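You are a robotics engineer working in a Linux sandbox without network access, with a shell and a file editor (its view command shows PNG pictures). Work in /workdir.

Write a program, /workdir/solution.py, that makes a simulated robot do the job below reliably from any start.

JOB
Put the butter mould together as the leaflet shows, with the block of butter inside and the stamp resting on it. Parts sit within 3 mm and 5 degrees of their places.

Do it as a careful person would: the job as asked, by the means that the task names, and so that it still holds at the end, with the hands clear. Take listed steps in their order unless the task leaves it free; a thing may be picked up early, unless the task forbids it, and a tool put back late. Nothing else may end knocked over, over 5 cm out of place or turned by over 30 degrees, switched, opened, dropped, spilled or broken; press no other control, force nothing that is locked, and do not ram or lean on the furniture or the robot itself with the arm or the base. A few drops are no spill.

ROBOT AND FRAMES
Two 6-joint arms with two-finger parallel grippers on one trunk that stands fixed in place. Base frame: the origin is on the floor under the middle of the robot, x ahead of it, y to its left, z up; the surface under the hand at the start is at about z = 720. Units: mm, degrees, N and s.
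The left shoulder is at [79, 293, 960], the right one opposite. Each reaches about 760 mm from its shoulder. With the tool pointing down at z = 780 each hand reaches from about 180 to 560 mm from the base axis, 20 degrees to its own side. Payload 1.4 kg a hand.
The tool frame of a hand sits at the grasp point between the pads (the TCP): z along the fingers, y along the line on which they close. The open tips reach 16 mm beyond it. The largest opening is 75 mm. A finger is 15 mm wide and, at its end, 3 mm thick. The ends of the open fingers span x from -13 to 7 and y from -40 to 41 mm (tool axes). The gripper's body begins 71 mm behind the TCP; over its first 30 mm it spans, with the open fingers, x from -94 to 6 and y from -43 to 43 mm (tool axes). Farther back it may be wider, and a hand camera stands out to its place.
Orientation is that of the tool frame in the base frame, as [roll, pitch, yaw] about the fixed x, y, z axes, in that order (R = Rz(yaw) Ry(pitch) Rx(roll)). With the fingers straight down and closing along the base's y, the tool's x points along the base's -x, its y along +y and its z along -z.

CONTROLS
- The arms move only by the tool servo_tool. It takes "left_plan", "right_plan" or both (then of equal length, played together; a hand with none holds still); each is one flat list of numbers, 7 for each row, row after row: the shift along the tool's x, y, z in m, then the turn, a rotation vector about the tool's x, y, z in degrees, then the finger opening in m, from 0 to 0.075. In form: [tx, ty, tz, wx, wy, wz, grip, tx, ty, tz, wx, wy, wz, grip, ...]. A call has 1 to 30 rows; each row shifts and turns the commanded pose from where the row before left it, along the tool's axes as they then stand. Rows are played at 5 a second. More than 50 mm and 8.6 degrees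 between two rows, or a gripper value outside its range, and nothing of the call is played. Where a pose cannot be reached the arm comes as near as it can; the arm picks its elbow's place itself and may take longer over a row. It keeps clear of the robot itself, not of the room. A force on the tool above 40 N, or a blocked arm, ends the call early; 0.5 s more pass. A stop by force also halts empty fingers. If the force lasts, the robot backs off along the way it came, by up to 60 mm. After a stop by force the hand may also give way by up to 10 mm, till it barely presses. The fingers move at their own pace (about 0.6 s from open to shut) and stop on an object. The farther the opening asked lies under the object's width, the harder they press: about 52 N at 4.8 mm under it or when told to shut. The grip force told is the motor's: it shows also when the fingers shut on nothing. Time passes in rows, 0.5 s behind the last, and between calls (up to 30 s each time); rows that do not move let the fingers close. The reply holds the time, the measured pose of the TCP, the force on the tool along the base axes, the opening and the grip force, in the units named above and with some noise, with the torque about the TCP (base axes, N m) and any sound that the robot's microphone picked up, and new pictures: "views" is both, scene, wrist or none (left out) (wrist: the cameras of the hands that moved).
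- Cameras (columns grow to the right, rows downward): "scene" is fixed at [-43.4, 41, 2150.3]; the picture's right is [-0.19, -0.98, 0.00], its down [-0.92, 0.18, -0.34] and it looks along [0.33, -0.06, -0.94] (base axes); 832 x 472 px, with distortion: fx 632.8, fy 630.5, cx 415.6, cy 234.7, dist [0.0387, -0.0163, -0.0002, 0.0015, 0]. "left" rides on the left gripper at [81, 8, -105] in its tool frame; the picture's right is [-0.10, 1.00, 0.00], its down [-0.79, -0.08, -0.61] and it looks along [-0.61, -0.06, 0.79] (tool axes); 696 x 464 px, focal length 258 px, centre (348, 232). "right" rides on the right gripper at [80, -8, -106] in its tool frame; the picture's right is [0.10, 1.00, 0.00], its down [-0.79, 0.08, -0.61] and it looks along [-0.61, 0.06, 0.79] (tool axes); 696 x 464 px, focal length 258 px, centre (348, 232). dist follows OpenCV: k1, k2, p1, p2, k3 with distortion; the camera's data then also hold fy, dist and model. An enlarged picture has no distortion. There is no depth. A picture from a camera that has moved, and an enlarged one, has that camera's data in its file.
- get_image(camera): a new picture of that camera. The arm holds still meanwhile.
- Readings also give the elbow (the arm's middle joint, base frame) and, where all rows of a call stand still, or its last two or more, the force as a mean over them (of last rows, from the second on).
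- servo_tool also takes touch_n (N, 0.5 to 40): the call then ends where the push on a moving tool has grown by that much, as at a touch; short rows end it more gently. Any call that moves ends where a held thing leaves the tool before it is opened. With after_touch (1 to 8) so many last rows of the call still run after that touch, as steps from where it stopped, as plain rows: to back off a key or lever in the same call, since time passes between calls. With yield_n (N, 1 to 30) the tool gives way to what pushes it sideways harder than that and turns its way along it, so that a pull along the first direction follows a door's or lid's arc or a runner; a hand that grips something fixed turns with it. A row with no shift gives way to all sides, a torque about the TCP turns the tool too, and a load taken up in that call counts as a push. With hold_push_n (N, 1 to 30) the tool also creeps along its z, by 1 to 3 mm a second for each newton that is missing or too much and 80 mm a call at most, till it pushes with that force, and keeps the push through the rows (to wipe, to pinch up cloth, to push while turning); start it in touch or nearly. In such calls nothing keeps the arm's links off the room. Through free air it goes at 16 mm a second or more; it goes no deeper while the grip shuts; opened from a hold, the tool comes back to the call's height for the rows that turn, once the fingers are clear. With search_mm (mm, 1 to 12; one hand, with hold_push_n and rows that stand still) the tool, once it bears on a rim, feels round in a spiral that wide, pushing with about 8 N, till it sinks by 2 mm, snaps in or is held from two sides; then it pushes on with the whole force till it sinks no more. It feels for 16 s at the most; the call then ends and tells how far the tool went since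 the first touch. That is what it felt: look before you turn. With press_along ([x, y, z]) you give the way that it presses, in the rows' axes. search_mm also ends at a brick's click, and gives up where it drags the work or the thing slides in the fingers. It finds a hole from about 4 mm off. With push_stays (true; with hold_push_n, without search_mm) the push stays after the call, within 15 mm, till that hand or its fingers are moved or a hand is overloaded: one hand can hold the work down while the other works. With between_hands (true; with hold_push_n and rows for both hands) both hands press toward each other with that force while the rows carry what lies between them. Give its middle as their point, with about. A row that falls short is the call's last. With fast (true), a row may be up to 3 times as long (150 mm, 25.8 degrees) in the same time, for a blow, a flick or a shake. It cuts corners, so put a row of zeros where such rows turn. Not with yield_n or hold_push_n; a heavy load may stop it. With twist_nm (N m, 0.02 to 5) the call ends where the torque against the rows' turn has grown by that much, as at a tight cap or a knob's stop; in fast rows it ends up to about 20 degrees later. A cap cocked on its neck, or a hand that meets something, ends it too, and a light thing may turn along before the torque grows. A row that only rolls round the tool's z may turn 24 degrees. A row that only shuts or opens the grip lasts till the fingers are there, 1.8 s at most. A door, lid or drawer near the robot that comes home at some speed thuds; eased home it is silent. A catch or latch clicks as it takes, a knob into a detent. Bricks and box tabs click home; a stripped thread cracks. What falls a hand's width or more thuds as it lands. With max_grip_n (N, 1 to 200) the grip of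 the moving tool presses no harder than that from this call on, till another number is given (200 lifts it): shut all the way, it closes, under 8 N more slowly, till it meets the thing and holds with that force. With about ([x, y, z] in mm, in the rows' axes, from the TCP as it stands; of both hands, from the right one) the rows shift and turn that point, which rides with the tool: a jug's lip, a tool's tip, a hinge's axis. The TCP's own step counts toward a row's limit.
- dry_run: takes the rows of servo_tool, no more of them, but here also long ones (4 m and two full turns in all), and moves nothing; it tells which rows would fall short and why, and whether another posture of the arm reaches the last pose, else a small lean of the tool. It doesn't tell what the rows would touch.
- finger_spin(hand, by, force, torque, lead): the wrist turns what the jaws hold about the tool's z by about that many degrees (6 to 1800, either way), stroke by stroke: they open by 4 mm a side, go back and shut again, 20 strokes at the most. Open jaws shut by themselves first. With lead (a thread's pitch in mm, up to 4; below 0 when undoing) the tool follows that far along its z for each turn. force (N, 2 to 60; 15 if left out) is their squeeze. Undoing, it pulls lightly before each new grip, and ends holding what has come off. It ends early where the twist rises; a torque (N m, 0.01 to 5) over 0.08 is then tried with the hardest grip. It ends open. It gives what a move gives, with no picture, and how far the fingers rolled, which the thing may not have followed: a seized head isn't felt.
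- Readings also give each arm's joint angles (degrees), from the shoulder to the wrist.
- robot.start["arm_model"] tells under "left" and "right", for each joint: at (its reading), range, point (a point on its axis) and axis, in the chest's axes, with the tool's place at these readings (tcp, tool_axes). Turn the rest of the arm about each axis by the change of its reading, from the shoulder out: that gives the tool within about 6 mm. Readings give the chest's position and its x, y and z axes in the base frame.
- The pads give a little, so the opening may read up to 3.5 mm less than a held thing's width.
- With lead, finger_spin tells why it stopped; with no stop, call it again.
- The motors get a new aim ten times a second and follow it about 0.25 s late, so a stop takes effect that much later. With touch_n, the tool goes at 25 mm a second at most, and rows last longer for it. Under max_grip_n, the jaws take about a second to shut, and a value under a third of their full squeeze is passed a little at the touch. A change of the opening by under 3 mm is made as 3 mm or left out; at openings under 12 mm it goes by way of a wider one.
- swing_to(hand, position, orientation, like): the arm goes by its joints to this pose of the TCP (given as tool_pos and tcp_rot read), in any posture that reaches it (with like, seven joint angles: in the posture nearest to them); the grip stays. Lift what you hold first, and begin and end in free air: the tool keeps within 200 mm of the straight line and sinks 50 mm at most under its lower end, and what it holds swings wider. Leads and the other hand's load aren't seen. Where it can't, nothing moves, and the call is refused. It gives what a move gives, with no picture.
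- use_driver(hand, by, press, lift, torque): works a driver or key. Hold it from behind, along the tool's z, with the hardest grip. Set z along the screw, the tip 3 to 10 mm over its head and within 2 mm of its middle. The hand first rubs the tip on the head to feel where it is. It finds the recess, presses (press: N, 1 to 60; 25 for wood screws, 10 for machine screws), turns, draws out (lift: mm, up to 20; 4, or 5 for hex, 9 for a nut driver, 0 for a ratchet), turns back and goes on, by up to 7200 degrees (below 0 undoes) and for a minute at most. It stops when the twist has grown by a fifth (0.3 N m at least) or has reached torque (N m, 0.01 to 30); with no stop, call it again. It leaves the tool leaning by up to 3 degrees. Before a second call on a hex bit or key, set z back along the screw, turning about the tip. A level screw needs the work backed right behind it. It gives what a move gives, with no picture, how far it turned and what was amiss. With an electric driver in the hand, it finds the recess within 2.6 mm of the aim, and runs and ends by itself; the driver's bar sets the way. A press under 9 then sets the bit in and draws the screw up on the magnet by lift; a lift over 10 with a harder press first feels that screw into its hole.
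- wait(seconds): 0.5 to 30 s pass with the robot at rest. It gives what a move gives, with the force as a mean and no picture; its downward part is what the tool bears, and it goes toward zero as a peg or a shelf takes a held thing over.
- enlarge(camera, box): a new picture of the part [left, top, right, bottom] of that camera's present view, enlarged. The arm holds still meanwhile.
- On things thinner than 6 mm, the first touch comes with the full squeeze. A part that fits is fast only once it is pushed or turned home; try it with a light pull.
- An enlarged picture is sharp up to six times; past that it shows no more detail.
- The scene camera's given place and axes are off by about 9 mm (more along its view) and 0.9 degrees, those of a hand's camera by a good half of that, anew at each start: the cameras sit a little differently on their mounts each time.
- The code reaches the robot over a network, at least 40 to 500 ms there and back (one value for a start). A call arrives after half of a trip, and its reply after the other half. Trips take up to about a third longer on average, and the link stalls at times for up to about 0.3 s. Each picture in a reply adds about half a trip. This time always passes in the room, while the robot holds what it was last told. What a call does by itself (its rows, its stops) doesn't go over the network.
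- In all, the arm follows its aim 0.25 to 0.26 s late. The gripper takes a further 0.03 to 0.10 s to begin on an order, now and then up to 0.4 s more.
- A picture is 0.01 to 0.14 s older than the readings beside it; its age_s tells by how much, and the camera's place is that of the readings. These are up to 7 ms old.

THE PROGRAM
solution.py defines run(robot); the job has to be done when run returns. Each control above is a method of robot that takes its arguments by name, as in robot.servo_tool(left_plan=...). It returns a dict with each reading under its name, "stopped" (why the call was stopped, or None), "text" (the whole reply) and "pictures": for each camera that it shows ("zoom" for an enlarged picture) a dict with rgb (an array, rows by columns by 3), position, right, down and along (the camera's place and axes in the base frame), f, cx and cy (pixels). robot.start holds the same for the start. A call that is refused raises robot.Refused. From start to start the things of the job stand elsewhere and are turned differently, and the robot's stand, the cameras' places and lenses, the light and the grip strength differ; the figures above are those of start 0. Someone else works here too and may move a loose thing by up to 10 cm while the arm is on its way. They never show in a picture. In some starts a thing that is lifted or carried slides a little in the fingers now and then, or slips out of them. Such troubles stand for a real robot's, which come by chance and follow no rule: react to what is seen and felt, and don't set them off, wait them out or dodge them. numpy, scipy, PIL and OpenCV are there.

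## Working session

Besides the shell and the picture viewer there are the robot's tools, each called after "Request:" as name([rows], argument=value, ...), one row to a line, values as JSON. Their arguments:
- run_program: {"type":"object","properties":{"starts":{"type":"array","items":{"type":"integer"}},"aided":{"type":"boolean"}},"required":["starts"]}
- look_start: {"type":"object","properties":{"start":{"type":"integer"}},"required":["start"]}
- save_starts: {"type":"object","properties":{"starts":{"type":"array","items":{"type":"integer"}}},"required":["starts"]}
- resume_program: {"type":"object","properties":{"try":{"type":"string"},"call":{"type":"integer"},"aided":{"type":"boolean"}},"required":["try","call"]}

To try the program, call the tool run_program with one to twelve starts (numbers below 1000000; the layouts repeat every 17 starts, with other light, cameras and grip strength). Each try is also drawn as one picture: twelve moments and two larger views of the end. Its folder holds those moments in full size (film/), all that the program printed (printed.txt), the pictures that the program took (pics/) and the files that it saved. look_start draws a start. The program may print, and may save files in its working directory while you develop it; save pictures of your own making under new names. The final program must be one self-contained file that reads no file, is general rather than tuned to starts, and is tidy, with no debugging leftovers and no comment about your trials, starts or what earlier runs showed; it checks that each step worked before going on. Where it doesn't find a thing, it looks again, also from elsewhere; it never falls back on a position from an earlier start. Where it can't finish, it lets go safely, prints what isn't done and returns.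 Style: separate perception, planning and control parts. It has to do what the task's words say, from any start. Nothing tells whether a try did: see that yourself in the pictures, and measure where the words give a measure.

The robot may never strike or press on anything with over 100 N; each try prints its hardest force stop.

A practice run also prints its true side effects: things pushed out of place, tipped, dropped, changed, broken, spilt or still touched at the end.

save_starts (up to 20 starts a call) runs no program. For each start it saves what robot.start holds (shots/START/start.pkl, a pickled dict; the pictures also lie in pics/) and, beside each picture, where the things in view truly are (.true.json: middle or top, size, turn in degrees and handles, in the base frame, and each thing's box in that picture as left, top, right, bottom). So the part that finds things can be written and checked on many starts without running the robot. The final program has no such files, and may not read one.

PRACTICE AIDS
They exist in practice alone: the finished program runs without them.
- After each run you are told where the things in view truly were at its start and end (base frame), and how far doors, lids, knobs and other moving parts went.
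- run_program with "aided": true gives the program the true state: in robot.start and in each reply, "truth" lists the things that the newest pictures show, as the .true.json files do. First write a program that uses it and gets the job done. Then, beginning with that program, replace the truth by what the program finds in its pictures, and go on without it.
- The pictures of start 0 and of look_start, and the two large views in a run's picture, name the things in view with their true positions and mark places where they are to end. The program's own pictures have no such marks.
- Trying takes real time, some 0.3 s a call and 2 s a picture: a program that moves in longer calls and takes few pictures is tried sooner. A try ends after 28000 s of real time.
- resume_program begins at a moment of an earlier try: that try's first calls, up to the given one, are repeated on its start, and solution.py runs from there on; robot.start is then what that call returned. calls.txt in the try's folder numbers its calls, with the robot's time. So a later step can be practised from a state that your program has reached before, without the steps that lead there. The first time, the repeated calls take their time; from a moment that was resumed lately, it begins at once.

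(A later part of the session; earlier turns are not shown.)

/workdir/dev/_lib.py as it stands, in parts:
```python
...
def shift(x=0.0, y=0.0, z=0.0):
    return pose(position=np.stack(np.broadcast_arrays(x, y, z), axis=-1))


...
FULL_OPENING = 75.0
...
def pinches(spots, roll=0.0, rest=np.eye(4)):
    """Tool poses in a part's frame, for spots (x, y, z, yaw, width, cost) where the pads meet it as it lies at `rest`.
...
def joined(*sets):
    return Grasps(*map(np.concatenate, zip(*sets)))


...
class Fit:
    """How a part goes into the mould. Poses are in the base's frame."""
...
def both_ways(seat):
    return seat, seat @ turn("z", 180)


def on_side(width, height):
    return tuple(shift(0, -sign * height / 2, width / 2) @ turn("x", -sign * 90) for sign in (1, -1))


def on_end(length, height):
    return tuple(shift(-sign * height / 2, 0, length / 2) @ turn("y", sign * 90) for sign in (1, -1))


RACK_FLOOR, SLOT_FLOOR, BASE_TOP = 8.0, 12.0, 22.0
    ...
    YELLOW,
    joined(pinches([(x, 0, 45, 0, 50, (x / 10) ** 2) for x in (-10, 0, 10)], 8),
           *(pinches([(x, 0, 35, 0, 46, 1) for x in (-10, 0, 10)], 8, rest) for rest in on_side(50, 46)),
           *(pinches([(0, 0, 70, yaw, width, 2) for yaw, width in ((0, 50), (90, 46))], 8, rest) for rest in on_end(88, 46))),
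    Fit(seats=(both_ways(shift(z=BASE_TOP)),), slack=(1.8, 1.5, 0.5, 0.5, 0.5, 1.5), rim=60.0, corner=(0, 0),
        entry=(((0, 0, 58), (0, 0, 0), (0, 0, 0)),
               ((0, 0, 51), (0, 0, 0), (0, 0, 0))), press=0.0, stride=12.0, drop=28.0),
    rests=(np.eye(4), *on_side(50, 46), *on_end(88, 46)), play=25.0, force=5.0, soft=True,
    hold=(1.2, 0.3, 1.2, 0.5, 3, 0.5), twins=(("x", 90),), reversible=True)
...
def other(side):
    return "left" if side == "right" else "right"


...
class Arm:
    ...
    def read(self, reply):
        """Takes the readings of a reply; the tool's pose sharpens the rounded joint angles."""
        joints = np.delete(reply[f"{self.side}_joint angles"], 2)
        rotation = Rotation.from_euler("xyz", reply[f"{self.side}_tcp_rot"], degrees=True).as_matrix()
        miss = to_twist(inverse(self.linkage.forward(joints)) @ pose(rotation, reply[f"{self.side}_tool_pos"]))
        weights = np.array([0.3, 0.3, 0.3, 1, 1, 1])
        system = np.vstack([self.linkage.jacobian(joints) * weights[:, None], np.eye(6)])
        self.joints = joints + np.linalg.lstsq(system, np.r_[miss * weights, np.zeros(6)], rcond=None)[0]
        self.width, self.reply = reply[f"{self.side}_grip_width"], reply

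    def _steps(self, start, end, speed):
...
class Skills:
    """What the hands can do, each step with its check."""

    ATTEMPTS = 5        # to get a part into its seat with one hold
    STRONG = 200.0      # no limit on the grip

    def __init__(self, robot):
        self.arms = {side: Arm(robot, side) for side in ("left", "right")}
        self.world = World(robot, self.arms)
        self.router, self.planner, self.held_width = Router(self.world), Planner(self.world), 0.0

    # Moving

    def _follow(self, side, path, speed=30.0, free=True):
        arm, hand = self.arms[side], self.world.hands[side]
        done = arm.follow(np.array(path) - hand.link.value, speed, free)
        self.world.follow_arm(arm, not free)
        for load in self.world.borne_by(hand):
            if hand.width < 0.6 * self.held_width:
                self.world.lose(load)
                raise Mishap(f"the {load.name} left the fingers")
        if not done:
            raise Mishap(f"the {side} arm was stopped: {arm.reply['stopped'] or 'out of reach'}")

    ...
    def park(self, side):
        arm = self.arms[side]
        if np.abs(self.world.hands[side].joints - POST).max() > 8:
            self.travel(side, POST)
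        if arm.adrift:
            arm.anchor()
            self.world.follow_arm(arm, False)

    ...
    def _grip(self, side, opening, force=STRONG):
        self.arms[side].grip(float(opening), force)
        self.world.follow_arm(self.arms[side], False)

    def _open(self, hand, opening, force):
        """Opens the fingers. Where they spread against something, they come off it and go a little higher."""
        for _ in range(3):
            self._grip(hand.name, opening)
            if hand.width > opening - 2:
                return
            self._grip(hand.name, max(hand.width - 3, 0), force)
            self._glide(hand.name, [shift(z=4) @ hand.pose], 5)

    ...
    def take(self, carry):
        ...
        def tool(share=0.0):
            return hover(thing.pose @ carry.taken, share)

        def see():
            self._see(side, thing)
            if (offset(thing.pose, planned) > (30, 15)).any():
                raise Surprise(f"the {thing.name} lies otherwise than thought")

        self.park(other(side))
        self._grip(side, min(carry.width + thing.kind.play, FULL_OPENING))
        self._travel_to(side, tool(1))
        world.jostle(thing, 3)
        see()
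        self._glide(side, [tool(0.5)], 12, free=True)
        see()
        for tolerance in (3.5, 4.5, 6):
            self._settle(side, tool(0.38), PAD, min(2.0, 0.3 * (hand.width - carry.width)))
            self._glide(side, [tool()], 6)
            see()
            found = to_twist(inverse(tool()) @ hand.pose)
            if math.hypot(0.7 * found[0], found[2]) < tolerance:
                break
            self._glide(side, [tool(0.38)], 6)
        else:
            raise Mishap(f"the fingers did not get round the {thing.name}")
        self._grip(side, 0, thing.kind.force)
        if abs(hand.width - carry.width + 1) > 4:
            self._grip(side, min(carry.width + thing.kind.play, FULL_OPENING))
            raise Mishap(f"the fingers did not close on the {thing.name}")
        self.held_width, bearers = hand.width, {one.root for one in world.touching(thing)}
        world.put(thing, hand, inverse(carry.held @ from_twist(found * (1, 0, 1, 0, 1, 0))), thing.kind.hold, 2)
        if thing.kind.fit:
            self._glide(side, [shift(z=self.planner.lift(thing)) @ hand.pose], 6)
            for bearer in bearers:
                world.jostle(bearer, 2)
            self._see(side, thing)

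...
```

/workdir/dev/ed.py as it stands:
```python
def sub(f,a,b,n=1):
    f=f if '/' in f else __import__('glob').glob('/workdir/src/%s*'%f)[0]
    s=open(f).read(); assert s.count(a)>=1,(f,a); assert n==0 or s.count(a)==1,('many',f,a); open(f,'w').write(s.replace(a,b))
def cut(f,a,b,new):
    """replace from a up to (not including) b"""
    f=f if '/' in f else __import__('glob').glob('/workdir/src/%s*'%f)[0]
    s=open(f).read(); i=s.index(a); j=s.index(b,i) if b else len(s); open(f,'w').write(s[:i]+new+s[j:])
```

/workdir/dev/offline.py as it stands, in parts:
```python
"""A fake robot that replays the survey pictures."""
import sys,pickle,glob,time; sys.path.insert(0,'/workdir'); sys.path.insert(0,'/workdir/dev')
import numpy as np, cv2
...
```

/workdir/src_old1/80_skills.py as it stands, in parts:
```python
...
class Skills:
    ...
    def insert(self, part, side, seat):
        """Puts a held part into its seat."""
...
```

```bash
cd /workdir; cat src/30_fit.py src/35_detect.py
```

```text
# ----------------------------------------------------------------------------
# Perception
# ----------------------------------------------------------------------------

class Link:
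    """An uncertain transform. Chains of links place the cameras and the parts."""

    def __init__(self, value):
        self.value, self.slots = value, None

    def matrix(self):
        return self.value

    def basis(self):
        """The twist, in the link's own frame, for a unit change of each parameter."""
        return np.eye(6)

    def moved(self, value, change):
        return value @ from_twist(change)


def chain_pose(chain):
    return functools.reduce(np.matmul, (link.matrix() for link in chain))


class Belief:
    """The joint uncertainty of all links (an error-state Kalman filter)."""

    def __init__(self):
        self.links, self.covariance = [], np.zeros((0, 0))

    def add(self, link, spread):
        link.slots = slice(6 * len(self.links), 6 * len(self.links) + 6)
        self.links.append(link)
        self.covariance = np.pad(self.covariance, (0, 6))
        self.loosen(link, spread)
        return link

    def loosen(self, link, spread, axes=np.eye(4)):
        root = adjoint(axes) * np.asarray(spread, float)
        self.covariance[link.slots, link.slots] += root @ root.T

    def reset(self, link, value):
        link.value = value
        self.covariance[link.slots, :] = self.covariance[:, link.slots] = 0

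    def attach(self, link, change):
        """Moves a link's end by an exact transform."""
        carry = np.eye(len(self.covariance))
        carry[link.slots, link.slots] = adjoint(inverse(change))
        link.value, self.covariance = link.value @ change, carry @ self.covariance @ carry.T

    def save(self):
        return [link.value for link in self.links], self.covariance.copy()

    def restore(self, saved, change=None):
        self.covariance = saved[1].copy()
        for link, value in zip(self.links, saved[0]):
            link.value = value if change is None else link.moved(value, change[link.slots])

    def jacobian(self, chain):
        """How the end of a chain twists (robot's frame) with every parameter."""
        result, frame = np.zeros((6, len(self.covariance))), np.eye(4)
        for link in chain:
            frame = frame @ link.matrix()
            result[:, link.slots] += adjoint(frame) @ link.basis()
        return result

    def spread(self, chain, other):
        """The standard deviations of one chain's end against another's, in its own frame."""
        relative = adjoint(inverse(chain_pose(chain))) @ (self.jacobian(chain) - self.jacobian(other))
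        return np.sqrt(np.diag(relative @ self.covariance @ relative.T))

    def sighted(self, chain, camera, spread):
        """Notes that a chain's end lies within `spread` mm of the camera's sight line to where it is believed to be."""
        origin = chain_pose(chain)[:3, 3]
        ray = origin - chain_pose(camera)[:3, 3]
        relative = adjoint(shift(*-origin))[:3] @ (self.jacobian(chain) - self.jacobian(camera))
        rows = (np.eye(3) - np.outer(ray, ray) / (ray @ ray)) @ relative
        shared = rows @ self.covariance
        self.covariance = self.covariance - shared.T @ np.linalg.solve(shared @ rows.T + spread ** 2 * np.eye(3), shared)


class Body:
    """A shape at the end of a chain of links."""

    def __init__(self, name, shape, link):
        self.name, self.shape, self.link, self.parent = name, shape, link, None

    @property
    def chain(self):
        return (self.parent.chain if self.parent else []) + [self.link]

    @property
    def pose(self):
        return chain_pose(self.chain)


class View:
    """An undistorted picture, taken by the camera at the end of a chain."""

    def __init__(self, camera, picture, chain):
        self.camera, self.chain, rgb = camera, chain, np.ascontiguousarray(picture["rgb"])
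        self.focal = np.array([picture["f"], picture.get("fy", picture["f"])], float)
        self.centre = np.array([picture["cx"], picture["cy"]], float) - 0.5
        if np.any(picture.get("dist", 0)):
            matrix = np.vstack([np.c_[np.diag(self.focal), self.centre], (0, 0, 1)])
            rgb = cv2.undistort(rgb, matrix, np.array(picture["dist"], float))
        self.size = np.array(rgb.shape[1::-1])
        self.image = cv2.GaussianBlur(rgb.astype(np.float32), (0, 0), 0.7)

    @property
    def pose(self):
        return chain_pose(self.chain)

    def pixels(self, in_camera):
        return in_camera[..., :2] / np.maximum(in_camera[..., 2:], 1) * self.focal + self.centre

    def project(self, points):
        return self.pixels(apply(inverse(self.pose), points))

    def shows(self, pixels, margin=0):
        return ((pixels >= margin) & (pixels <= self.size - 1 - margin)).all(axis=-1)

    def colours(self, pixels):
        pixels = pixels.astype(np.float32)
        return cv2.remap(self.image, pixels[..., 0], pixels[..., 1], cv2.INTER_LINEAR, borderMode=cv2.BORDER_REPLICATE)


def free_sight(points, eye, solids):
    """What share of the way to each point lies in front of all solids. A solid is a pose and its boxes."""
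    shares = np.ones(len(points))
    for frame, boxes in solids:
        local = inverse(frame)
        ends, start = apply(local, points), apply(local, eye)
        hull = np.array([[boxes[:, 0].min(axis=0), boxes[:, 1].max(axis=0)]])
        suspects = np.flatnonzero(first_hits(hull, start, ends) < shares)
        if len(suspects):
            shares[suspects] = np.minimum(shares[suspects], first_hits(boxes, start, ends[suspects]))
    return shares


def hidden(points, eye, solids):
    return free_sight(points, eye, solids) < 1


class EdgeSamples:
    """The visible edge points of some bodies, and how they move across their edges in a picture."""

    def __init__(self, belief, view, bodies, solids):
        camera, camera_jacobian = view.pose, belief.jacobian(view.chain)
        parts = [self._of_body(view, camera, body, solids, belief.jacobian(body.chain) - camera_jacobian)
                 for body in bodies]
        self.owner = np.concatenate([np.full(len(part[0]), i) for i, part in enumerate(parts)])
        self.pixel, self.normal, self.jacobian, self.outline, self.noise = map(np.concatenate, zip(*parts))

    @staticmethod
    def _of_body(view, camera, body, solids, twist_jacobian):
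        shape, frame, eye = body.shape, body.pose, camera[:3, 3]
        to_camera = inverse(camera) @ frame
        index, points, outline = shape.edges_from(apply(inverse(frame), eye))
        outward = (shape.face_a + shape.face_b)[index]
        keep = view.shows(view.pixels(apply(to_camera, points)), 3) & (outline | (shape.radius == 0))
        keep[keep] = ~hidden(apply(frame, (shape.points[index] + 0.05 * outward)[keep]), eye, solids)
        index, points, outline, outward = index[keep], points[keep], outline[keep], outward[keep]
        seen = apply(to_camera, points)
        pixel = view.pixels(seen)
        tangent = view.pixels(apply(to_camera, points + 0.1 * shape.along[index])) - pixel
        normal = tangent[:, ::-1] * (1, -1) / (np.linalg.norm(tangent, axis=1, keepdims=True) + 1e-9)
        beside = view.pixels(apply(to_camera, points + 0.1 * outward)) - pixel
        normal *= np.where((beside * normal).sum(1) < 0, -1, 1)[:, None]
        slope = normal * view.focal / seen[:, 2:]
        gradient = np.c_[slope, -(slope * seen[:, :2]).sum(1) / seen[:, 2]]
        by_twist = np.c_[gradient, np.radians(np.cross(seen, gradient))]
        # The samples of one edge share its error, so each counts for less the more there are.
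        shared = 0.15 ** 2 + ((0.08 + 0.1 * shape.radius) * view.focal[0] / seen[:, 2]) ** 2
        noise = 0.4 ** 2 + shared * np.bincount(shape.edge[index], minlength=1)[shape.edge[index]]
        return pixel, normal, by_twist @ adjoint(inverse(camera)) @ twist_jacobian, outline, noise

    def peaks(self, view, reach, step):
        """Strengths and exact offsets of the picture's edges on a line across each sample."""
        offsets = step * np.arange(-math.ceil(reach / step) - 2, math.ceil(reach / step) + 3)
        line = self.pixel[:, None] + offsets[None, :, None] * self.normal[:, None]
        tangent = self.normal[:, None, ::-1] * (1, -1)
        profile = sum(view.colours(line + t * tangent) for t in (-1.5, 0, 1.5)) / 3
        contrast = np.linalg.norm(profile[:, 2:] - profile[:, :-2], axis=2) / (2 * step)
        before, here, after = contrast[:, :-2], contrast[:, 1:-1], contrast[:, 2:]
        is_peak = (here > before) & (here >= after) & view.shows(line[:, 2:-2], 1)
        strength = is_peak * np.clip((here / (25 + profile[:, 2:-2].mean(axis=2)) - 0.015) / 0.06, 0, 1)
        exact = offsets[2:-2] + is_peak * step * 0.5 * (before - after) / np.minimum(before - 2 * here + after, -1e-9)
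        return strength.astype(np.float32), exact.astype(np.float32)


def search_edges(samples, view, root, rng):
    """Tries many shifts that the belief allows and lets each slide to the nearest edges; gives the best."""
    count, motion = len(samples.pixel), samples.jacobian @ root
    effects, modes = np.linalg.eigh(motion.T @ motion)
    rank = int(np.clip((effects > 0.09 * count).sum(), 1, 12))
    motion = (motion @ modes[:, -rank:]).astype(np.float32)
    typical = np.percentile(np.linalg.norm(motion, axis=1), 70)
    strength, exact = samples.peaks(view, np.clip(3 * typical + 4, 6, 150), 1.0)
    strength *= np.where(samples.outline, 1.0, 0.6)[:, None].astype(np.float32)
    middle, rows = strength.shape[1] // 2, np.arange(count)
    products = (motion[:, :, None] * motion[:, None, :]).reshape(count, -1)
    guesses = rng.normal(size=(int(np.clip(60 * typical, 40, 900)), rank)).astype(np.float32)
    guesses[0] = 0
    evidence = min(0.3, 60 / count)
    for width in np.geomspace(max(1.2, 0.3 * typical), 1.2, 5):
        kernel = np.exp(-0.5 * (np.arange(-math.ceil(3 * width), math.ceil(3 * width) + 1) / width) ** 2)[None]
        mass, moment = (cv2.filter2D(a, -1, kernel, borderType=cv2.BORDER_CONSTANT) for a in (strength, strength * exact))
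        target, trust = moment / np.maximum(mass, 1e-4), mass / (mass + 0.3)
        for _ in range(3):
            cells = np.clip(np.rint(guesses @ motion.T).astype(int) + middle, 0, 2 * middle)
            weights = trust[rows, cells] * (evidence / width ** 2)
            normal = (weights @ products).reshape(-1, rank, rank) + np.eye(rank)
            guesses = np.linalg.solve(normal, ((weights * target[rows, cells]) @ motion)[..., None])[..., 0].astype(np.float32)
        cells = np.clip(np.rint(guesses @ motion.T).astype(int) + middle, 0, 2 * middle)
        score = 2 * evidence * trust[rows, cells].sum(axis=1) - 0.5 * (guesses ** 2).sum(axis=1)
        guesses = guesses[np.argsort(-score)[:max(20, len(guesses) // 2)]]
    return modes[:, -rank:] @ guesses[0]


def fit_edges(belief, view, bodies, solids, rng):
    """Updates the belief so that the bodies' edges lie on the picture's.

    Returns, for each body, the share of its visible edges that the picture bears out, and their number of samples.
    """
    prior = belief.save()
    values, vectors = np.linalg.eigh(belief.covariance)
    root = vectors * np.sqrt(np.maximum(values, 0))
    change = np.zeros(len(root))
    for stage, reach in enumerate((None, 5, 3, 2, 1.5)):
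        samples = EdgeSamples(belief, view, bodies, solids())
        if len(samples.pixel) < 12:
            belief.restore(prior)
            return [(0.0, 0)] * len(bodies)
        if reach is None:
            change = search_edges(samples, view, root, rng)
        else:
            strength, exact = samples.peaks(view, reach, 0.5)
            best = (strength * np.exp(-0.5 * (exact / (0.6 * reach)) ** 2)).argmax(axis=1)
            strength, offset = (a[np.arange(len(best)), best] for a in (strength, exact))
            motion, step = samples.jacobian @ root, np.zeros(len(root))
            for _ in range(3):
                miss = offset - motion @ step
                weights = strength / samples.noise / (1 + (miss / (0.3 * reach)) ** 2) ** 2
                information = (motion.T * weights) @ motion + np.eye(len(root))
                step = np.linalg.solve(information, motion.T @ (weights * offset) - change)
            change = change + step
        belief.restore(prior, root @ change)
    belief.covariance = root @ np.linalg.solve(information, root.T)
    borne_out = (strength > 0.15) & (np.abs(offset - motion @ step) < 1.0)
    counts = np.where(samples.outline, 1.0, 0.3 + 0.7 * borne_out)
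    owned = [samples.owner == i for i in range(len(bodies))]
    return [(borne_out[own].sum() / max(counts[own].sum(), 1), int(own.sum())) for own in owned]


def groove_evidence(view, place, solids):
    """How strongly a view shows a side board's grooves on the face where its model has them; negative for the other.

    Each probe is a line of points across a groove's place, on a face or on the top edge, with plain wood at both ends.
    """
    spots = [(3.5, 70, 0, 1)] * 3 + [(6, z, 1, 0) for z in range(25, 70, 10)]
    probes = [([(x + step, sign * y, z) for step in (-9.5, -2.5, 0, 2.5, 9.5)], (0, sign * out, up), -sign)
              for x in (52, -52) for sign in (1, -1) for y, z, out, up in spots]
    eye, total = view.pose[:3, 3], 0.0
    for points, normal, vote in probes:
        points = apply(place, points)
        pixels, ray = view.project(points), eye - points[2]
        if (ray @ place[:3, :3] @ normal > 0.35 * np.linalg.norm(ray) and np.linalg.norm(pixels[0] - pixels[-1]) > 16
                and view.shows(pixels).all() and not hidden(points, eye, solids).any()):
            light = np.log(view.colours(pixels[None])[0].mean(axis=1) + 10)
            contrast = np.abs(light[1:-1, None] - light[[0, -1]]).min(axis=1).max()
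            total += vote * np.clip(contrast / 0.14 - 1, -1, 1)
    return total
class ColourMaps:
    """How well each pixel of a view fits each material, from 0 to 1."""

    TO_FEATURES = np.array([[0.2, 0.25, 0.05], [1, -1, 0], [0, 0.8, -0.8]], np.float32).T
    ANY_COLOUR = 4e-4

    def __init__(self, view, solids):
        self.view = view
        gain = np.float32(TABLE_COLOUR / self._table_colour(solids))
        features = (view.image * gain) @ self.TO_FEATURES
        self.fits = np.array([self._likelihood(features, material, 255 * gain) for material in MATERIALS])
        rivals = [self.fits[1:].max(axis=0)] + [self.fits[0]] * (len(MATERIALS) - 1)
        maps = [fit / (fit + rival + self.ANY_COLOUR) for fit, rival in zip(self.fits, rivals)]
        self.plain = self.maps = np.pad(maps, ((0, 0), (1, 1), (1, 1)), constant_values=0.3)

    def _table_colour(self, solids):
        points = np.array(list(itertools.product(range(300, 650, 8), range(-450, 350, 8), [TABLE + 1])))
        pixels = self.view.project(points)
        bare = self.view.shows(pixels) & ~hidden(points, self.view.pose[:3, 3], solids)
        return np.median(self.view.colours(pixels[bare][None])[0], axis=0) if bare.sum() > 50 else np.array(TABLE_COLOUR)

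    def _likelihood(self, features, material, brightest):
        shades, nearest = np.minimum(np.float32(material.shades), brightest) @ self.TO_FEATURES, np.float32(np.inf)
        for light, dark in zip(shades, shades[1:]):
            offset, step = features - light, dark - light
            offset -= np.clip(offset @ step / (step @ step + 1), 0, 1)[..., None] * step
            nearest = np.minimum(nearest, np.einsum("...i,...i", offset, offset))
        return (1 + nearest / (8 * material.scatter ** 2)) ** -5 / material.scatter ** 2

    def discount(self, solids):
        """Lets the pixels that known solids cover count for less."""
        covered = np.zeros(self.plain.shape[1:], np.uint8)
        for frame, boxes in solids:
            for corners in apply(inverse(self.view.pose) @ frame, box_corners(boxes)):
                if corners[:, 2].min() > 20:
                    cv2.fillConvexPoly(covered, cv2.convexHull(np.int32(self.view.pixels(corners) + 1.5)), 1)
        self.maps = self.plain * np.float32(1 - 0.5 * covered)
        self.maps[0, covered > 0] = 0.6

    def cells(self, places, points):
        pixels = self.view.pixels(apply(inverse(self.view.pose) @ places, points))
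        return tuple(np.moveaxis(np.clip(pixels + 1.5, 0, self.view.size + 1).astype(np.int32), -1, 0)[::-1])


class Template:
    """Groups of points of one material each: in some things that stand together (kind, pose), and round them.

    Round them the table should show, and their own material should not.
    """

    def __init__(self, members, rng):
        def within(boxes, count):
            picks = np.array(boxes)[rng.integers(len(boxes), size=count)]
            return rng.uniform(picks[:, 0], picks[:, 1])

        groups, eyes = [], apply(turn("z", np.arange(0, 360, 45)), [(600, 0, 1000)])[:, 0]
        for kind, place in members:
            shape, others = kind.shape, [(frame, one.shape.solid) for one, frame in members if frame is not place]
            inset = (shape.points - 4 * (shape.face_a + shape.face_b))[shape.convex]
            points = rng.permutation(apply(place, np.vstack([rng.choice(inset, 135), within(shape.boxes, 75)])))
            points = points[np.mean([hidden(points, eye, others) for eye in eyes], axis=0) < 0.3]
            if len(points) > 50:
                groups.append((kind.material, points[:70]))
            if kind.marks:
                groups.append((kind.marks[0], apply(place, within(kind.marks[1], 30))))
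        corners = np.vstack([apply(place, kind.shape.corners) for kind, place in members])
        ground = within([(corners.min(axis=0) - 18, corners.max(axis=0) + 18)], 3000) * (1, 1, 0)
        gaps = np.min([box_distance(kind.shape.boxes, apply(inverse(place), ground)) for kind, place in members], axis=0)
        ring = ground[(gaps > 7) & (gaps < 16)]
        groups += [(TABLE_TOP, ring[:40]), (groups[0][0], ring[40:80])]
        self.points = np.vstack([points for _, points in groups])
        self.materials = np.array([MATERIALS.index(material) for material, points in groups for _ in points])
        self.groups = np.repeat(np.eye(len(groups)), [len(points) for _, points in groups], axis=0)
        self.weights = np.r_[np.full(len(groups) - 2, 0.65 / (len(groups) - 2)), 0.12, 0.23]
        self.inside, self.unwanted = ~self.groups[:, -2:].any(axis=1), self.groups[:, -1]

    def _score(self, values, picks):
        """The groups' mean fits, multiplied so that each of them has to be there."""
        groups, values = self.groups[picks], np.abs(self.unwanted[picks] - values)
        return np.exp(np.log((values @ groups + 0.6) / (groups.sum(axis=0) + 1)) @ self.weights)

    def likely_places(self, colours, rng):
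        """Where on the table the things may be: pairs of a score and a pose."""
        def scores(guesses, picks=slice(None)):
            places = shift(guesses[..., 0], guesses[..., 1], TABLE) @ turn("z", guesses[..., 2])
            return self._score(colours.maps[(self.materials[picks], *colours.cells(places, self.points[picks]))], picks)

        grid = np.stack(np.meshgrid(np.arange(100, 1000, 12.0), np.arange(-800, 700, 12.0), 0), axis=-1).reshape(-1, 3)
        grid[:, 2] = rng.uniform(0, 360, len(grid))
        grid = grid[np.argsort(-scores(grid, self.inside))[:1200], None] + np.outer(np.arange(0, 360, 15), (0, 0, 1))
        grid, seeds = grid.reshape(-1, 3), np.zeros((0, 3))
        for guess in grid[np.argsort(-scores(grid, slice(None, None, 2)))[:3000]]:
            if len(seeds) < 24 and (np.abs((guess - seeds + 180) % 360 - 180) > (30, 30, 25)).any(axis=1).all():
                seeds = np.vstack([seeds, guess])
        for step in (10, 8, 6, 4, 3, 2):
            guesses = seeds[:, None] + step * np.vstack([np.zeros(3), rng.normal(size=(60, 3))])
            seeds = guesses[np.arange(len(seeds)), scores(guesses).argmax(axis=1)]
        return [(score, shift(x, y, TABLE) @ turn("z", yaw)) for score, (x, y, yaw) in zip(scores(seeds), seeds)]

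    def match(self, colours, place, own, others):
        """The score at one place, from the points that no solid hides; None if most are out of sight."""
        view, points = colours.view, apply(place, self.points) + (0, 0, 1)
        eye, inside = view.pose[:3, 3], self.inside
        seen = view.shows(view.project(points)) & ~hidden(points, eye, others) & (inside | ~hidden(points, eye, own))
        if seen[inside].mean() < 0.5:
            return None
        return self._score(colours.plain[(self.materials[seen], *colours.cells(place, self.points[seen]))], seen)


class Silhouette:
    """How much of its own colour a part would cover in a picture, where no known thing accounts for that colour."""

    FAR = 4000.0

    def __init__(self, colours, layers):
        """The layers are what is known to be in the picture: pairs of some solids and their material."""
        self.colours, view = colours, colours.view
        pixels = np.dstack(np.meshgrid(*(np.arange(0.5, size, 2) for size in view.size)))
        far = apply(view.pose, self.FAR * np.insert((pixels - view.centre) / view.focal, 2, 1, axis=2)).reshape(-1, 3)
        shares = np.reshape([free_sight(far, view.pose[:3, 3], solids) for solids, _ in layers], (-1, *pixels.shape[:2]))
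        whole = np.ix_(np.arange(view.size[1]) // 2, np.arange(view.size[0]) // 2)
        expected = np.array([MATERIALS.index(material) for _, material in layers])[shares.argmin(axis=0)[whole]]
        rival = np.take_along_axis(colours.fits, expected[None], 0) + colours.fits[0] + colours.ANY_COLOUR
        table = cv2.erode(np.uint8(colours.plain[0] > 0.7), np.ones((5, 5)))
        if table.any():
            cv2.fillConvexPoly(table, cv2.convexHull(cv2.findNonZero(table)), 1)
        self.votes = np.minimum(np.pad((colours.fits - rival) / (colours.fits + rival), ((0, 0), (1, 1), (1, 1))), table)
        self.depth = np.pad(self.FAR * shares.min(axis=0)[whole], 1)

    def evidence(self, places, points, materials):
        """From 1 where the picture shows a point's material to -1 where it doesn't; 0 where the point is hidden."""
        cells = self.colours.cells(places, points)
        depths = apply(inverse(self.colours.view.pose) @ places, points)[..., 2]
        return self.votes[(materials, *cells)] * (depths < self.depth[cells] + 4)

    def score(self, places, points, normals, materials):
        """The evidence of the surface that faces the camera, by its area in the picture."""
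        eyes = (inverse(places) @ self.colours.view.pose)[..., :3, 3]
        areas = np.maximum(eyes / np.linalg.norm(eyes, axis=-1, keepdims=True) @ normals.T, 0)
        return 4 * (areas * self.evidence(places, points, materials)).mean(axis=-1)


def tumbled_places(kind, silhouettes, rng):
    """The poses of all sorts in which a part may lie, the likeliest first; each with the picture that shows it best."""
    points, normals = kind.shape.surface(240, rng)
    materials = np.full(len(points), MATERIALS.index(kind.material))
    if kind.marks:
        materials[box_distance(kind.shape.boxes, points) > 0.5] = MATERIALS.index(kind.marks[0])
    points = points - kind.shape.middle

    def scores(places, count=None):
        surface = points[:count], normals[:count], materials[:count]
        return np.array([silhouette.score(places, *surface) for silhouette in silhouettes]) - 3e-4 * places[..., 2, 3]

    spots = np.mgrid[150:900:8, -700:600:8, TABLE + 6:TABLE + 130:12].reshape(3, -1).T
    evidence = sum(silhouette.evidence(np.eye(4), spots, MATERIALS.index(kind.material)) for silhouette in silhouettes)
    spots = spots[np.argsort(-evidence)[(1500 * rng.random(16000) ** 2).astype(int)]]
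    places = pose(Rotation.random(len(spots), rng).as_matrix(), spots) @ shift(*-rng.choice(points, len(spots)).T)
    places = places[np.argsort(-scores(places, 80).sum(axis=0))[:160]]
    for step in (12, 10, 8, 7, 6, 5, 4, 3, 2, 1.5):
        twists = step * np.vstack([np.zeros(6), rng.normal(size=(50, 6)) * rng.random((50, 1))])
        guesses = places[:, None] @ [from_twist(twist * (1, 1, 1, 2.5, 1.5, 1.5)) for twist in twists]
        totals = scores(guesses).sum(axis=0)
        best = np.argsort(-totals.max(axis=1))[:int(0.85 * len(places))]
        places = guesses[best, totals.argmax(axis=1)[best]]
    return [(silhouettes[best].colours, place @ shift(*-kind.shape.middle))
            for best, place in zip(scores(places).argmax(axis=0), places)]


def distinct(candidates, shape):
    """Leaves out the pairs of a picture and a pose that are much like an earlier one."""
    kept = []
    for source, place in candidates:
        gaps = (np.linalg.norm(apply(place, shape.corners)[:, None] - apply(earlier, shape.corners), axis=2)
                for picture, earlier in kept if picture is source)
        if all(gap.min(axis=1).max() > 15 for gap in gaps):
            kept.append((source, place))
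    return kept
```

```bash
cd /workdir; cp -r src /tmp/src_023; cat > /tmp/e.py <<'EOF'
import sys; sys.path.insert(0,'/workdir/dev')
from ed import *
sub('70','''        self.width, self.reply = reply[f"{self.side}_grip_width"], reply
''','''        self.width, self.squeeze, self.reply = reply[f"{self.side}_grip_width"], reply[f"{self.side}_grasp_force"], reply
''')
sub('80','''            if hand.width < 0.6 * self.held_width:
''','''            if hand.width < 0.6 * self.held_width or arm.squeeze < 0.4 * self.LEAST_SQUEEZE:
''')
sub('80','''    STRONG = 200.0      # no limit on the grip
''','''    STRONG = 200.0      # no limit on the grip
    LEAST_SQUEEZE = 1.6     # N: enough to carry the butter
    BITES = (1.55, 2.55, 3.55, 4.55)    # how far under a soft thing's width the fingers are sent, one try after another
''')
sub('80','''    def _open(self, hand, opening, force):
''','''    def _close(self, side, kind, width):
        """Shuts the fingers on a thing, on a soft one just far enough to hold it; tells whether they have it."""
        arm = self.arms[side]
        for opening in width - np.array(self.BITES) if kind.soft else [0]:
            self._grip(side, opening, kind.force)
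            if abs(arm.width - width + 1) < 4 and arm.squeeze > self.LEAST_SQUEEZE:
                return True
            self._grip(side, min(width + kind.play, FULL_OPENING))
        return False

    def _open(self, hand, opening, force):
''')
sub('80','''        self._grip(side, 0, thing.kind.force)
        if abs(hand.width - carry.width + 1) > 4:
            self._grip(side, min(carry.width + thing.kind.play, FULL_OPENING))
            raise''','''        if not self._close(side, thing.kind, carry.width):
            raise''')
sub('80','''        self.park(other(side))
        self._grip(side, min(carry.width''','''        self.park(other(side))
        if thing.kind.soft:
            self._grip(side, 0)     # the fingers move in whole millimetres, which count exactly from here
        self._grip(side, min(carry.width''')
cut('26','''    joined(pinches([(x, 0, 45, 0, 50''','''    Fit(seats=(both_ways(shift(z=BASE_TOP)),)''','''    joined(pinches([(0, 0, 45, 0, 50, 0)]),
           *(pinches([(0, 0, 35, 0, 46, 1)], rest=rest) for rest in on_side(50, 46)),
           *(pinches([(0, 0, 70, 0, 50, 2), (0, 0, 70, 90, 46, 2)], rest=rest) for rest in on_end(88, 46))),
''')
sub('26','play=25.0, force=5.0, soft=True','play=25.0, soft=True')
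EOF
python3 /tmp/e.py; ls dev; cat dev/t_plan.py dev/t_fallen.py dev/offline.py
```

```text
_lib.py
all_detect.sh
all_plan.sh
attempts.py
basic.py
brief.sh
build.py
colours.py
drops.py
ed.py
fingers.py
fingers2.py
harness.py
kb.py
kin.py
kp.py
lay.png
lay.py
laydraw.py
layouts.py
m1.png
m2.png
meas1.py
measure.py
mont.py
moves.py
offline.py
resume.sh
span.sh
t8.py
t_cal.py
t_cand.py
t_detect.py
t_fallen.py
t_find.py
t_grip.py
t_grip2.py
t_ins.py
t_leaf.py
t_leaf2.py
t_plan.py
t_prec.py
t_prec2.py
t_prec3.py
t_survey.py
truth.py
x_fric.py
x_joint.py
x_stiff.py
from offline import *
def seed(w,truth):
    T=lambda t,z,dy=0:shift(t['centre'][0],t['centre'][1],z)@turn('z',t['yaw']+dy)
    by=collections.defaultdict(list)
    for t in truth: by[t['name']].append(t)
    for kind in (BASE,HOOP,STAMP,SLAB,BUTTER):
        for t in by[NAMES[kind.name]][:1]: w.put(w.all(kind)[0],None,T(t,t['centre'][2]-23 if kind is BUTTER else 720),LYING)
def describe(c):
    if c.thing is None: return 'NO WAY'
    s='%s/%s %.1f'%(c.thing.name[:5],c.side[0],c.cost)
    if c.place is not None: s+=' -> TABLE(%.0f,%.0f,%.0f d%.0f/%.0f)'%(c.place[0,3],c.place[1,3],heading(c.place),*offset(c.place,c.thing.pose))
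    return s
import os
def why(r,side,goal):
    w=r.world; hand=w.hands[side]; *links,_,tools=hand.linkage.frames(goal); balls=r._balls(side,tools)
    L=[placed_balls(*p) for p in zip(links,LINK_BALLS)]; S=w.hands[other(side)].solids()
    ends=hand.linkage.forward([hand.joints,goal]); b=r._balls(side,ends); low=(b[...,2]-b[...,3]).min(1)-TABLE
    for H in (90,145,250):
        path=[hand.joints]+list(r.within_reach(side,shift(z=np.maximum(H-low,0))@ends,8.0))+[goal]
        J=np.vstack([np.linspace(a,b,6) for a,b in zip(path,path[1:])]); print(H,r.gaps(side,J).round(),hand.linkage.forward(J)[::3,:3,3].round().tolist())
    return '(trunk %.0f, partner hand %.0f links %s, tool %s)'%(clearance(balls,[TRUNK_SOLID]),clearance(balls,S,200),[round(float(clearance(l,S,200))) for l in L],tools[:3,3].round())
if os.environ.get("NOSLIDE"): Planner._base_slide=lambda s:None
for n in map(int,sys.argv[1:]):
    R,arms,w,cal=parked(n); w.survey()
    for th in w.lost():
        if th.kind is SHORT_RACK: t=[t for t in LAYOUTS[n%17] if t['name']=='short board rack'][0]; w.put(th,None,shift(*t['centre'][:2],720)@turn('z',t['yaw']),LYING)
    w.note_ground(); P=Planner(w); r=Router(w); o=[]; t0=time.time()
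    for h in w.hands.values(): h.link.reading=POST-h.link.value
    for _ in range(14):
        t=time.time(); c=P.next_carry()
        if c is None: break
        o.append(describe(c)+('[%.0fs]'%(time.time()-t) if time.time()-t>3 else ''))
        if c.thing is None: break
        h=w.hands[c.side]; w.hands[other(c.side)].link.reading=POST-w.hands[other(c.side)].link.value
        h.width=min(75,c.width+c.thing.kind.play)
        if r.route(c.side,r.within_reach(c.side,shift(z=30)@c.thing.pose@c.taken@shift(z=-45))) is None: o[-1]+=' NOROUTE1'+why(r,c.side,r.within_reach(c.side,shift(z=30)@c.thing.pose@c.taken@shift(z=-45)))
        h.link.reading=r.within_reach(c.side,shift(z=26)@c.thing.pose@c.taken)-h.link.value; h.width=c.width
        w.put(c.thing,h,inverse(c.held),HELD)
        if c.seat is not None:
            if r.route(c.side,r.within_reach(c.side,w.base.pose@shift(z=c.thing.kind.fit.rim+32)@c.seat@c.held)) is None: o[-1]+=' NOROUTE2'
            E=P.entries(c.thing,c.seat); o[-1]+=' e%d:%.1f'%(len(E),E[0][0] if E else 99)
            h.link.reading=r.within_reach(c.side,shift(z=22)@w.base.pose@shift(z=c.thing.kind.fit.drop)@c.seat@c.held@shift(z=-25))-h.link.value
            w.put_in_seat(c.thing,c.seat)
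        else:
            w.put(c.thing,None,c.place,LYING); h.link.reading=r.within_reach(c.side,shift(z=22)@c.place@c.held@shift(z=-25))-h.link.value
    print(n%17,' | '.join(o),'%.0fs'%(time.time()-t0),flush=True)
from offline import *
rng=np.random.default_rng(int(sys.argv[1]))
def describe(c):
    if c.thing is None: return 'NO WAY'
    s='%s%s %.0f'%('' if c.thing.kind.fit else c.thing.name,c.side[0],c.cost)
    return s+(' SEAT' if c.place is None else '(%s)'%'xyz'[np.abs(c.place[2,:3]).argmax()])
for n in map(int,sys.argv[1:]):
    R,arms,w,cal=parked(n); w.survey(); w.note_ground(); P=Planner(w); Planner._base_slide=lambda s:None
    for part in w.loose_parts():
        kind=part.kind; seat=kind.fit.seats[w.open_seats(kind)[0]][0]
        if len(w.open_seats(kind))==1:
          for trial in range(2):
            rests=kind.rests[1:3] or kind.rests
            places=P._places_round(shift(450,150 if kind in STEPS[:2] else -200),(60,80,180),400)@rests[rng.integers(len(rests))]
            pl=P._free_places(part,places)
            if not len(pl): continue
            w.put(part,None,pl[0],LYING); o=[]; t=time.time()
            if kind.reversible and part.pose[:3,2]@(-0.5,0,1)<0: w.turn_over(part,'y',180)
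            for _ in range(6):
                c=P.next_carry(); o.append(describe(c))
                if c.place is None: break
                w.put(part,None,c.place,LYING)
            print(n,kind.name,pl[0][:2,3].round(),'%.0f'%heading(pl[0]),' > '.join(o),'%.0fs'%(time.time()-t),flush=True)
        w.put_in_seat(part,seat)
"""A fake robot that replays the survey pictures."""
import sys,pickle,glob,time; sys.path.insert(0,'/workdir'); sys.path.insert(0,'/workdir/dev')
import numpy as np, cv2
src='\n\n'.join(open(f).read() for f in sorted(glob.glob('/workdir/src/*.py')))
open('/workdir/dev/_lib.py','w').write(src)
from _lib import *
from layouts import LAYOUTS
np.set_printoptions(precision=1,suppress=True,linewidth=200)
class Fake:
    def __init__(s,n):
        s.d=pickle.load(open(glob.glob(f'/workdir/runs/01[23]_start{n}/survey.pkl')[0],'rb')); s.start=s.d['start']; s.zooms=0
    def get_image(s,camera): return s.d[camera]
    def enlarge(s,camera,box):
        s.zooms+=1
        p=dict(s.d[camera]['pictures'][camera]); rgb=np.ascontiguousarray(p['rgb']); l,t,r,b=box; H,W=rgb.shape[:2]
        if np.any(p.get('dist',0)):
            K=np.array([[p['f'],0,p['cx']-.5],[0,p.get('fy',p['f']),p['cy']-.5],[0,0,1]]); rgb=cv2.undistort(rgb,K,np.array(p['dist'],float))
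        k=min(W/(r-l),H/(b-t),1.5); im=cv2.resize(rgb[t:b,l:r],None,fx=k,fy=k,interpolation=cv2.INTER_CUBIC)
        p.update(rgb=im,fy=p.get('fy',p['f'])*k,f=p['f']*k,cx=(p['cx']-l)*k,cy=(p['cy']-t)*k,dist=0)
        return {'pictures':{'zoom':p}}
NAMES={'base':'butter mould base','side board':'grooved side board','end board':'dark end board','hoop':'mould hoop','butter':'block of cold butter','stamp':'butter stamp','slab':'butter slab','long rack':'long board rack','short rack':'short board rack'}
def error(thing,truth):
    c=apply(thing.pose,thing.shape.corners.mean(0)); T=[t for t in truth if t['name']==NAMES.get(thing.name)]
    if not T: return None
    t=min(T,key=lambda t:np.linalg.norm(c[:2]-t['centre'][:2])); dy=90 if thing.kind is END_BOARD else 0
    return np.linalg.norm(c[:2]-t['centre'][:2]),(heading(thing.pose)-t['yaw']-dy+90)%180-90
def overlay(world,view,things,scale=1):
    im=np.clip(view.image,0,255).astype(np.uint8)[...,::-1].copy()
    if things:
        S=EdgeSamples(world.belief,view,things,world.occluders(view.camera))
        for u in S.pixel: cv2.circle(im,tuple(np.int32(u*16)),8,(255,255,0),-1,cv2.LINE_AA,4)
    return im
def parked(n):
    R=Fake(n); arms={s:Arm(R,s) for s in ('left','right')}; w=World(R,arms)
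    cal=[w.calibrate(w.cameras[s]) for s in arms]
    for s,a in arms.items():
        mount=inverse(a.linkage.forward(a.joints))@camera_pose(R.start['pictures'][s])
        a.joints=a.linkage.inverse(camera_pose(R.d[s]['pictures'][s])@inverse(mount)); w.follow_arm(a,False)
    return R,arms,w,cal
```

```bash
cd /workdir; nproc; cat dev/all_plan.sh; sed -i 's/inverse(c.held),HELD)/inverse(c.held),c.thing.kind.hold)/' dev/t_plan.py; time bash dev/all_plan.sh 2>&1 | cut -c1-400; cat runs/032*/printed.txt | cut -c1-250
```

```text
2
cd /workdir/dev; export OMP_NUM_THREADS=1 OPENBLAS_NUM_THREADS=1
timeout 560 python3 t_plan.py 17 18 19 20 21 22 23 24 25 > /tmp/a.txt 2>&1 & sleep 1; timeout 560 python3 t_plan.py 26 27 28 29 30 31 32 33 > /tmp/b.txt 2>&1; wait; cat /tmp/a.txt /tmp/b.txt
0 side /l 3.3 e3:1.6 | side /l 4.4 e4:1.2 | end b/l 0.0 e3:0.5 | end b/l 0.4 e2:0.5 | hoop/r 4.1 e4:0.6 | butte/r 1.8 e4:0.2 | stamp/r 0.1 e4:0.8 4s
1 side /l 0.1 e4:1.3 | side /l 2.0 e4:1.0 | end b/l 0.0 e4:0.5 | end b/l 0.0 e3:0.5 | hoop/r 5.6 e4:0.5 | butte/r 3.8 e4:0.7 | stamp/r 0.4 e4:0.8 3s
90 [60. 60. 60. 60. 60. 60. 60. 60. 60. 60. 60. 19. 19. 19. 19. 19. 19. 19.] [[301.0, 400.0, 990.0], [301.0, 400.0, 990.0], [301.0, 400.0, 990.0], [413.0, 72.0, 872.0], [210.0, -154.0, 846.0], [210.0, -154.0, 831.0]]
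145 [60. 60. 60. 60. 60. 60. 60. 60. 60. 60. 60. 19. 19. 20. 20. 20. 20. 19.] [[301.0, 400.0, 990.0], [301.0, 400.0, 990.0], [301.0, 400.0, 990.0], [405.0, 76.0, 908.0], [210.0, -154.0, 901.0], [211.0, -156.0, 852.0]]
250 [60. 60. 60. 60. 60. 60. 60. 60. 60. 60. 60. 19. 19. 23. 25. 25. 23. 19.] [[301.0, 400.0, 990.0], [301.0, 400.0, 994.0], [301.0, 400.0, 997.0], [396.0, 80.0, 976.0], [210.0, -154.0, 1006.0], [216.0, -167.0, 891.0]]
2 side /l 6.7 -> TABLE(430,66,118 d383/76)[59s] | side /r 2.0[4s] e2:0.9 | side /l 11.0 -> TABLE(472,45,169 d337/25)[31s] | side /r 4.5 e2:0.9 | end b/r 3.8 e2:0.5 | end b/l 3.8 e3:0.5 | hoop/r 5.6 e3:0.5 | butte/r 7.7 e4:0.8 | stamp/l 4.5 NOROUTE1(trunk 19, partner hand 137 links [200, 200, 200], tool [ 210. -154.  821.]) e4:0.8 96s
3 side /l 1.8 e3:1.3 | side /l 2.4 e4:0.9 | end b/l 0.1 e3:0.5 | end b/l 2.2 e2:0.6 | hoop/r 4.9 e4:0.6 | butte/r 7.7 e4:0.8 | stamp/r 1.0 e4:0.8 3s
4 side /l 0.5 e3:0.9 | side /l 5.1 e4:1.3 | end b/l 0.1 e3:0.5 | end b/r 1.9 e3:0.5 | hoop/r 3.6 e4:0.6 | butte/r 3.8 e4:0.7 | stamp/r 0.4 e3:0.8 4s
5 side /l 0.0 e4:1.3 | side /l 1.1 e3:1.1 | end b/l 0.0 e4:0.5 | end b/l 0.1 e3:0.5 | hoop/r 4.2 e4:0.6 | butte/l 3.9 e4:0.7 | stamp/r 1.0 e4:0.8 4s
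6 side /l 1.8 e4:1.3 | long /l 3.8 -> TABLE(541,301,100 d104/3)[24s] | side /l 0.6 e4:1.3 | end b/l 0.0 e4:0.5 | end b/l 2.1 e2:1.1 | hoop/r 3.5 e2:0.6 | butte/r 4.9 e4:0.0 | stamp/r 0.4 e4:0.8 | long /l 4.9 -> TABLE(643,299,103 d102/3) 29s
7 base/l 11.0 -> TABLE(448,8,-178 d65/6)[25s] | side /l 0.6 e4:1.3 | long /l 4.2 -> TABLE(580,261,-129 d54/40)[23s] | side /l 1.0 e4:1.2 | end b/l 0.1 e3:0.5 | end b/l 0.6 e2:0.4 | hoop/r 3.2 e4:0.6 | butte/r 2.3 e4:0.4 | stamp/r 0.2 e3:0.8 | long /l 5.4 -> TABLE(616,299,-91 d53/38) 51s
8 side /r 6.2[21s] e4:0.1 | long /l 17.6 -> TABLE(579,90,94 d62/9)[27s] | side /l 5.7 e1:0.3 | end b/l 2.1 e2:0.5 | end b/l 2.2 -> TABLE(434,103,-19 d58/13)[46s] | end b/r 2.0 e2:0.5 | hoop/r 5.1 e4:0.6 | butte/r 2.2 e4:0.4 | stamp/r 0.2 e3:0.8 | long /l 8.4 -> TABLE(636,87,88 d57/6) 96s
9 base/r 11.1 -> TABLE(421,-80,-97 d127/14)[26s] | side /l 0.3 e2:1.3 | side /l 1.3 e2:0.9 | end b/l 0.2 e3:0.5 | end b/r 0.4 e4:0.5 | hoop/r 3.4 e4:0.6 | butte/r 0.8 e4:0.1 | stamp/r 0.0 e4:0.8 30s
10 side /l 0.0 e4:1.3 | side /l 0.5 e2:1.3 | end b/l 0.1 e2:0.5 | end b/l 0.2 e2:0.5 | hoop/r 3.2 e4:0.6 | butte/r 2.2 e4:0.4 | stamp/r 0.2 e3:0.8 5s
11 base/r 25.8 -> TABLE(441,-70,72 d102/13)[22s] | side /l 1.6[24s] e4:0.9 | side /l 8.6 -> TABLE(503,78,166 d223/54)[37s] | side /r 1.6 e4:0.9 | end b/l 0.4 e3:0.5 | end b/l 1.0 e3:0.4 | hoop/r 4.1 e4:0.6 | butte/r 1.2 e4:0.1 | stamp/r 0.1 e4:0.8 84s
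12 side /r 2.4 e2:0.6 | side /l 6.7 e1:0.9 | end b/r 0.4 e4:0.5 | end b/r 2.7 e4:0.5 | hoop/r 3.3 e4:0.6 | butte/r 0.9 e4:0.1 | stamp/r 0.0 e4:0.8 5s
13 base/r 26.7 -> TABLE(455,-87,97 d138/35)[22s] | side /r 5.5[23s] e4:0.3 | side /l 8.0 e4:0.6 | end b/l 0.4 e3:0.5 | end b/l 3.8 e2:0.5 | hoop/r 3.2 e4:0.6 | butte/r 1.0 e4:0.1 | stamp/r 0.0 e4:0.8 47s
14 base/r 18.0 -> TABLE(500,-99,75 d82/21)[20s] | side /l 1.8 e2:1.2 | side /r 6.0 e4:0.3 | end b/r 0.4 e3:0.5 | end b/r 1.0 e4:0.4 | hoop/r 3.2 e4:0.6 | butte/r 2.2 e4:0.4 | stamp/r 0.1 e4:0.8 23s
15 side /l 0.6 e3:0.9 | side /l 2.9 e2:1.3 | end b/r 1.0 e4:0.4 | end b/r 1.9 e4:0.5 | hoop/r 4.6 e2:0.6 | butte/r 3.5 e4:0.6 | stamp/r 0.4 e4:0.8 4s
16 side /l 1.4 e2:0.9 | side /r 4.3 e4:0.6 | end b/r 1.0 e3:0.4 | end b/l 2.5 e2:1.2 | hoop/r 6.2 e4:0.5 | butte/r 3.4 e4:0.4 | stamp/r 0.2 e3:0.8 4s
73.1>48.6/2.9 72.4>47.5/12.1 72.7>47.9/10.9 73.1>47.2/11.3 73.1>48.6/3.8 73.1>49.0/5.5 73.1>48.2/8.4 73.1>47.9/8.2 73.1>49.0/4.8 73.1>47.9/5.0 72.7>47.5/6.2 74.9>49.3/5.9 73.1>47.9/12.3 73.1>47.9/11.8 72.7>47.9/9.7 73.1>49.0/4.0
49.3/1.9
lifted 49.0/0.2
moved 49.0/0.1

73.0>48.6/2.6 73.0>49.0/6.5 73.0>49.0/6.4 73.0>49.4/8.0 73.0>49.0/7.2 74.9>49.0/5.7 73.0>49.0/5.9 73.0>48.6/4.3 74.9>48.6/6.2 73.0>48.6/3.5 72.6>47.9/6.1 73.0>49.4/9.1 72.6>49.8/5.6 72.6>50.2/9.3 73.0>49.8/8.9 72.6>47.9/5.4
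47.9/4.6
lifted 47.9/4.9
moved 47.9/4.8

73.3>48.6/2.0 72.6>48.6/8.2 72.6>48.3/0.0 73.0>48.3/1.2 73.0>48.3/1.1 73.0>47.9/0.2 73.0>47.9/0.1 73.0>47.9/0.1 73.0>47.9/0.0 73.0>47.9/0.3 73.0>47.9/0.1 73.3>48.3/0.3 73.0>48.3/0.2 73.0>48.3/0.5 73.0>48.3/0.2 74.9>48.6/0.4
49.0/0.1
lifted 49.0/0.1
moved 49.0/0.0

the butter is not where it was
73.0>48.6/2.7 72.6>49.5/5.9 72.6>49.5/5.1 72.6>47.5/7.9 72.6>47.5/7.0 72.6>48.0/8.6 73.0>48.8/4.7 72.8>47.7/5.7 72.8>47.7/5.8 72.8>47.5/5.4 72.6>47.5/6.4 72.8>48.8/7.3 72.8>48.4/0.0 73.0>48.2/0.8 73.0>48.2/0.6 73.0>48.0/0.1
49.1/0.1
lifted 49.1/0.0
moved 49.1/0.1

73.1>48.5/2.8 72.7>49.1/3.2 73.1>48.7/3.7 74.8>49.8/5.5 72.9>48.7/7.9 72.7>48.7/0.1 72.7>48.5/0.1 72.7>48.7/0.2 72.7>48.7/0.1 72.7>48.7/0.0 72.7>48.7/0.3 72.9>48.7/0.0 72.9>48.7/0.1 72.9>49.4/0.0 73.1>48.1/0.0 73.1>48.1/0.2
48.9/0.0
lifted 48.9/0.0
moved 48.9/0.1

real	6m44.058s
user	11m31.638s
sys	0m16.081s
```

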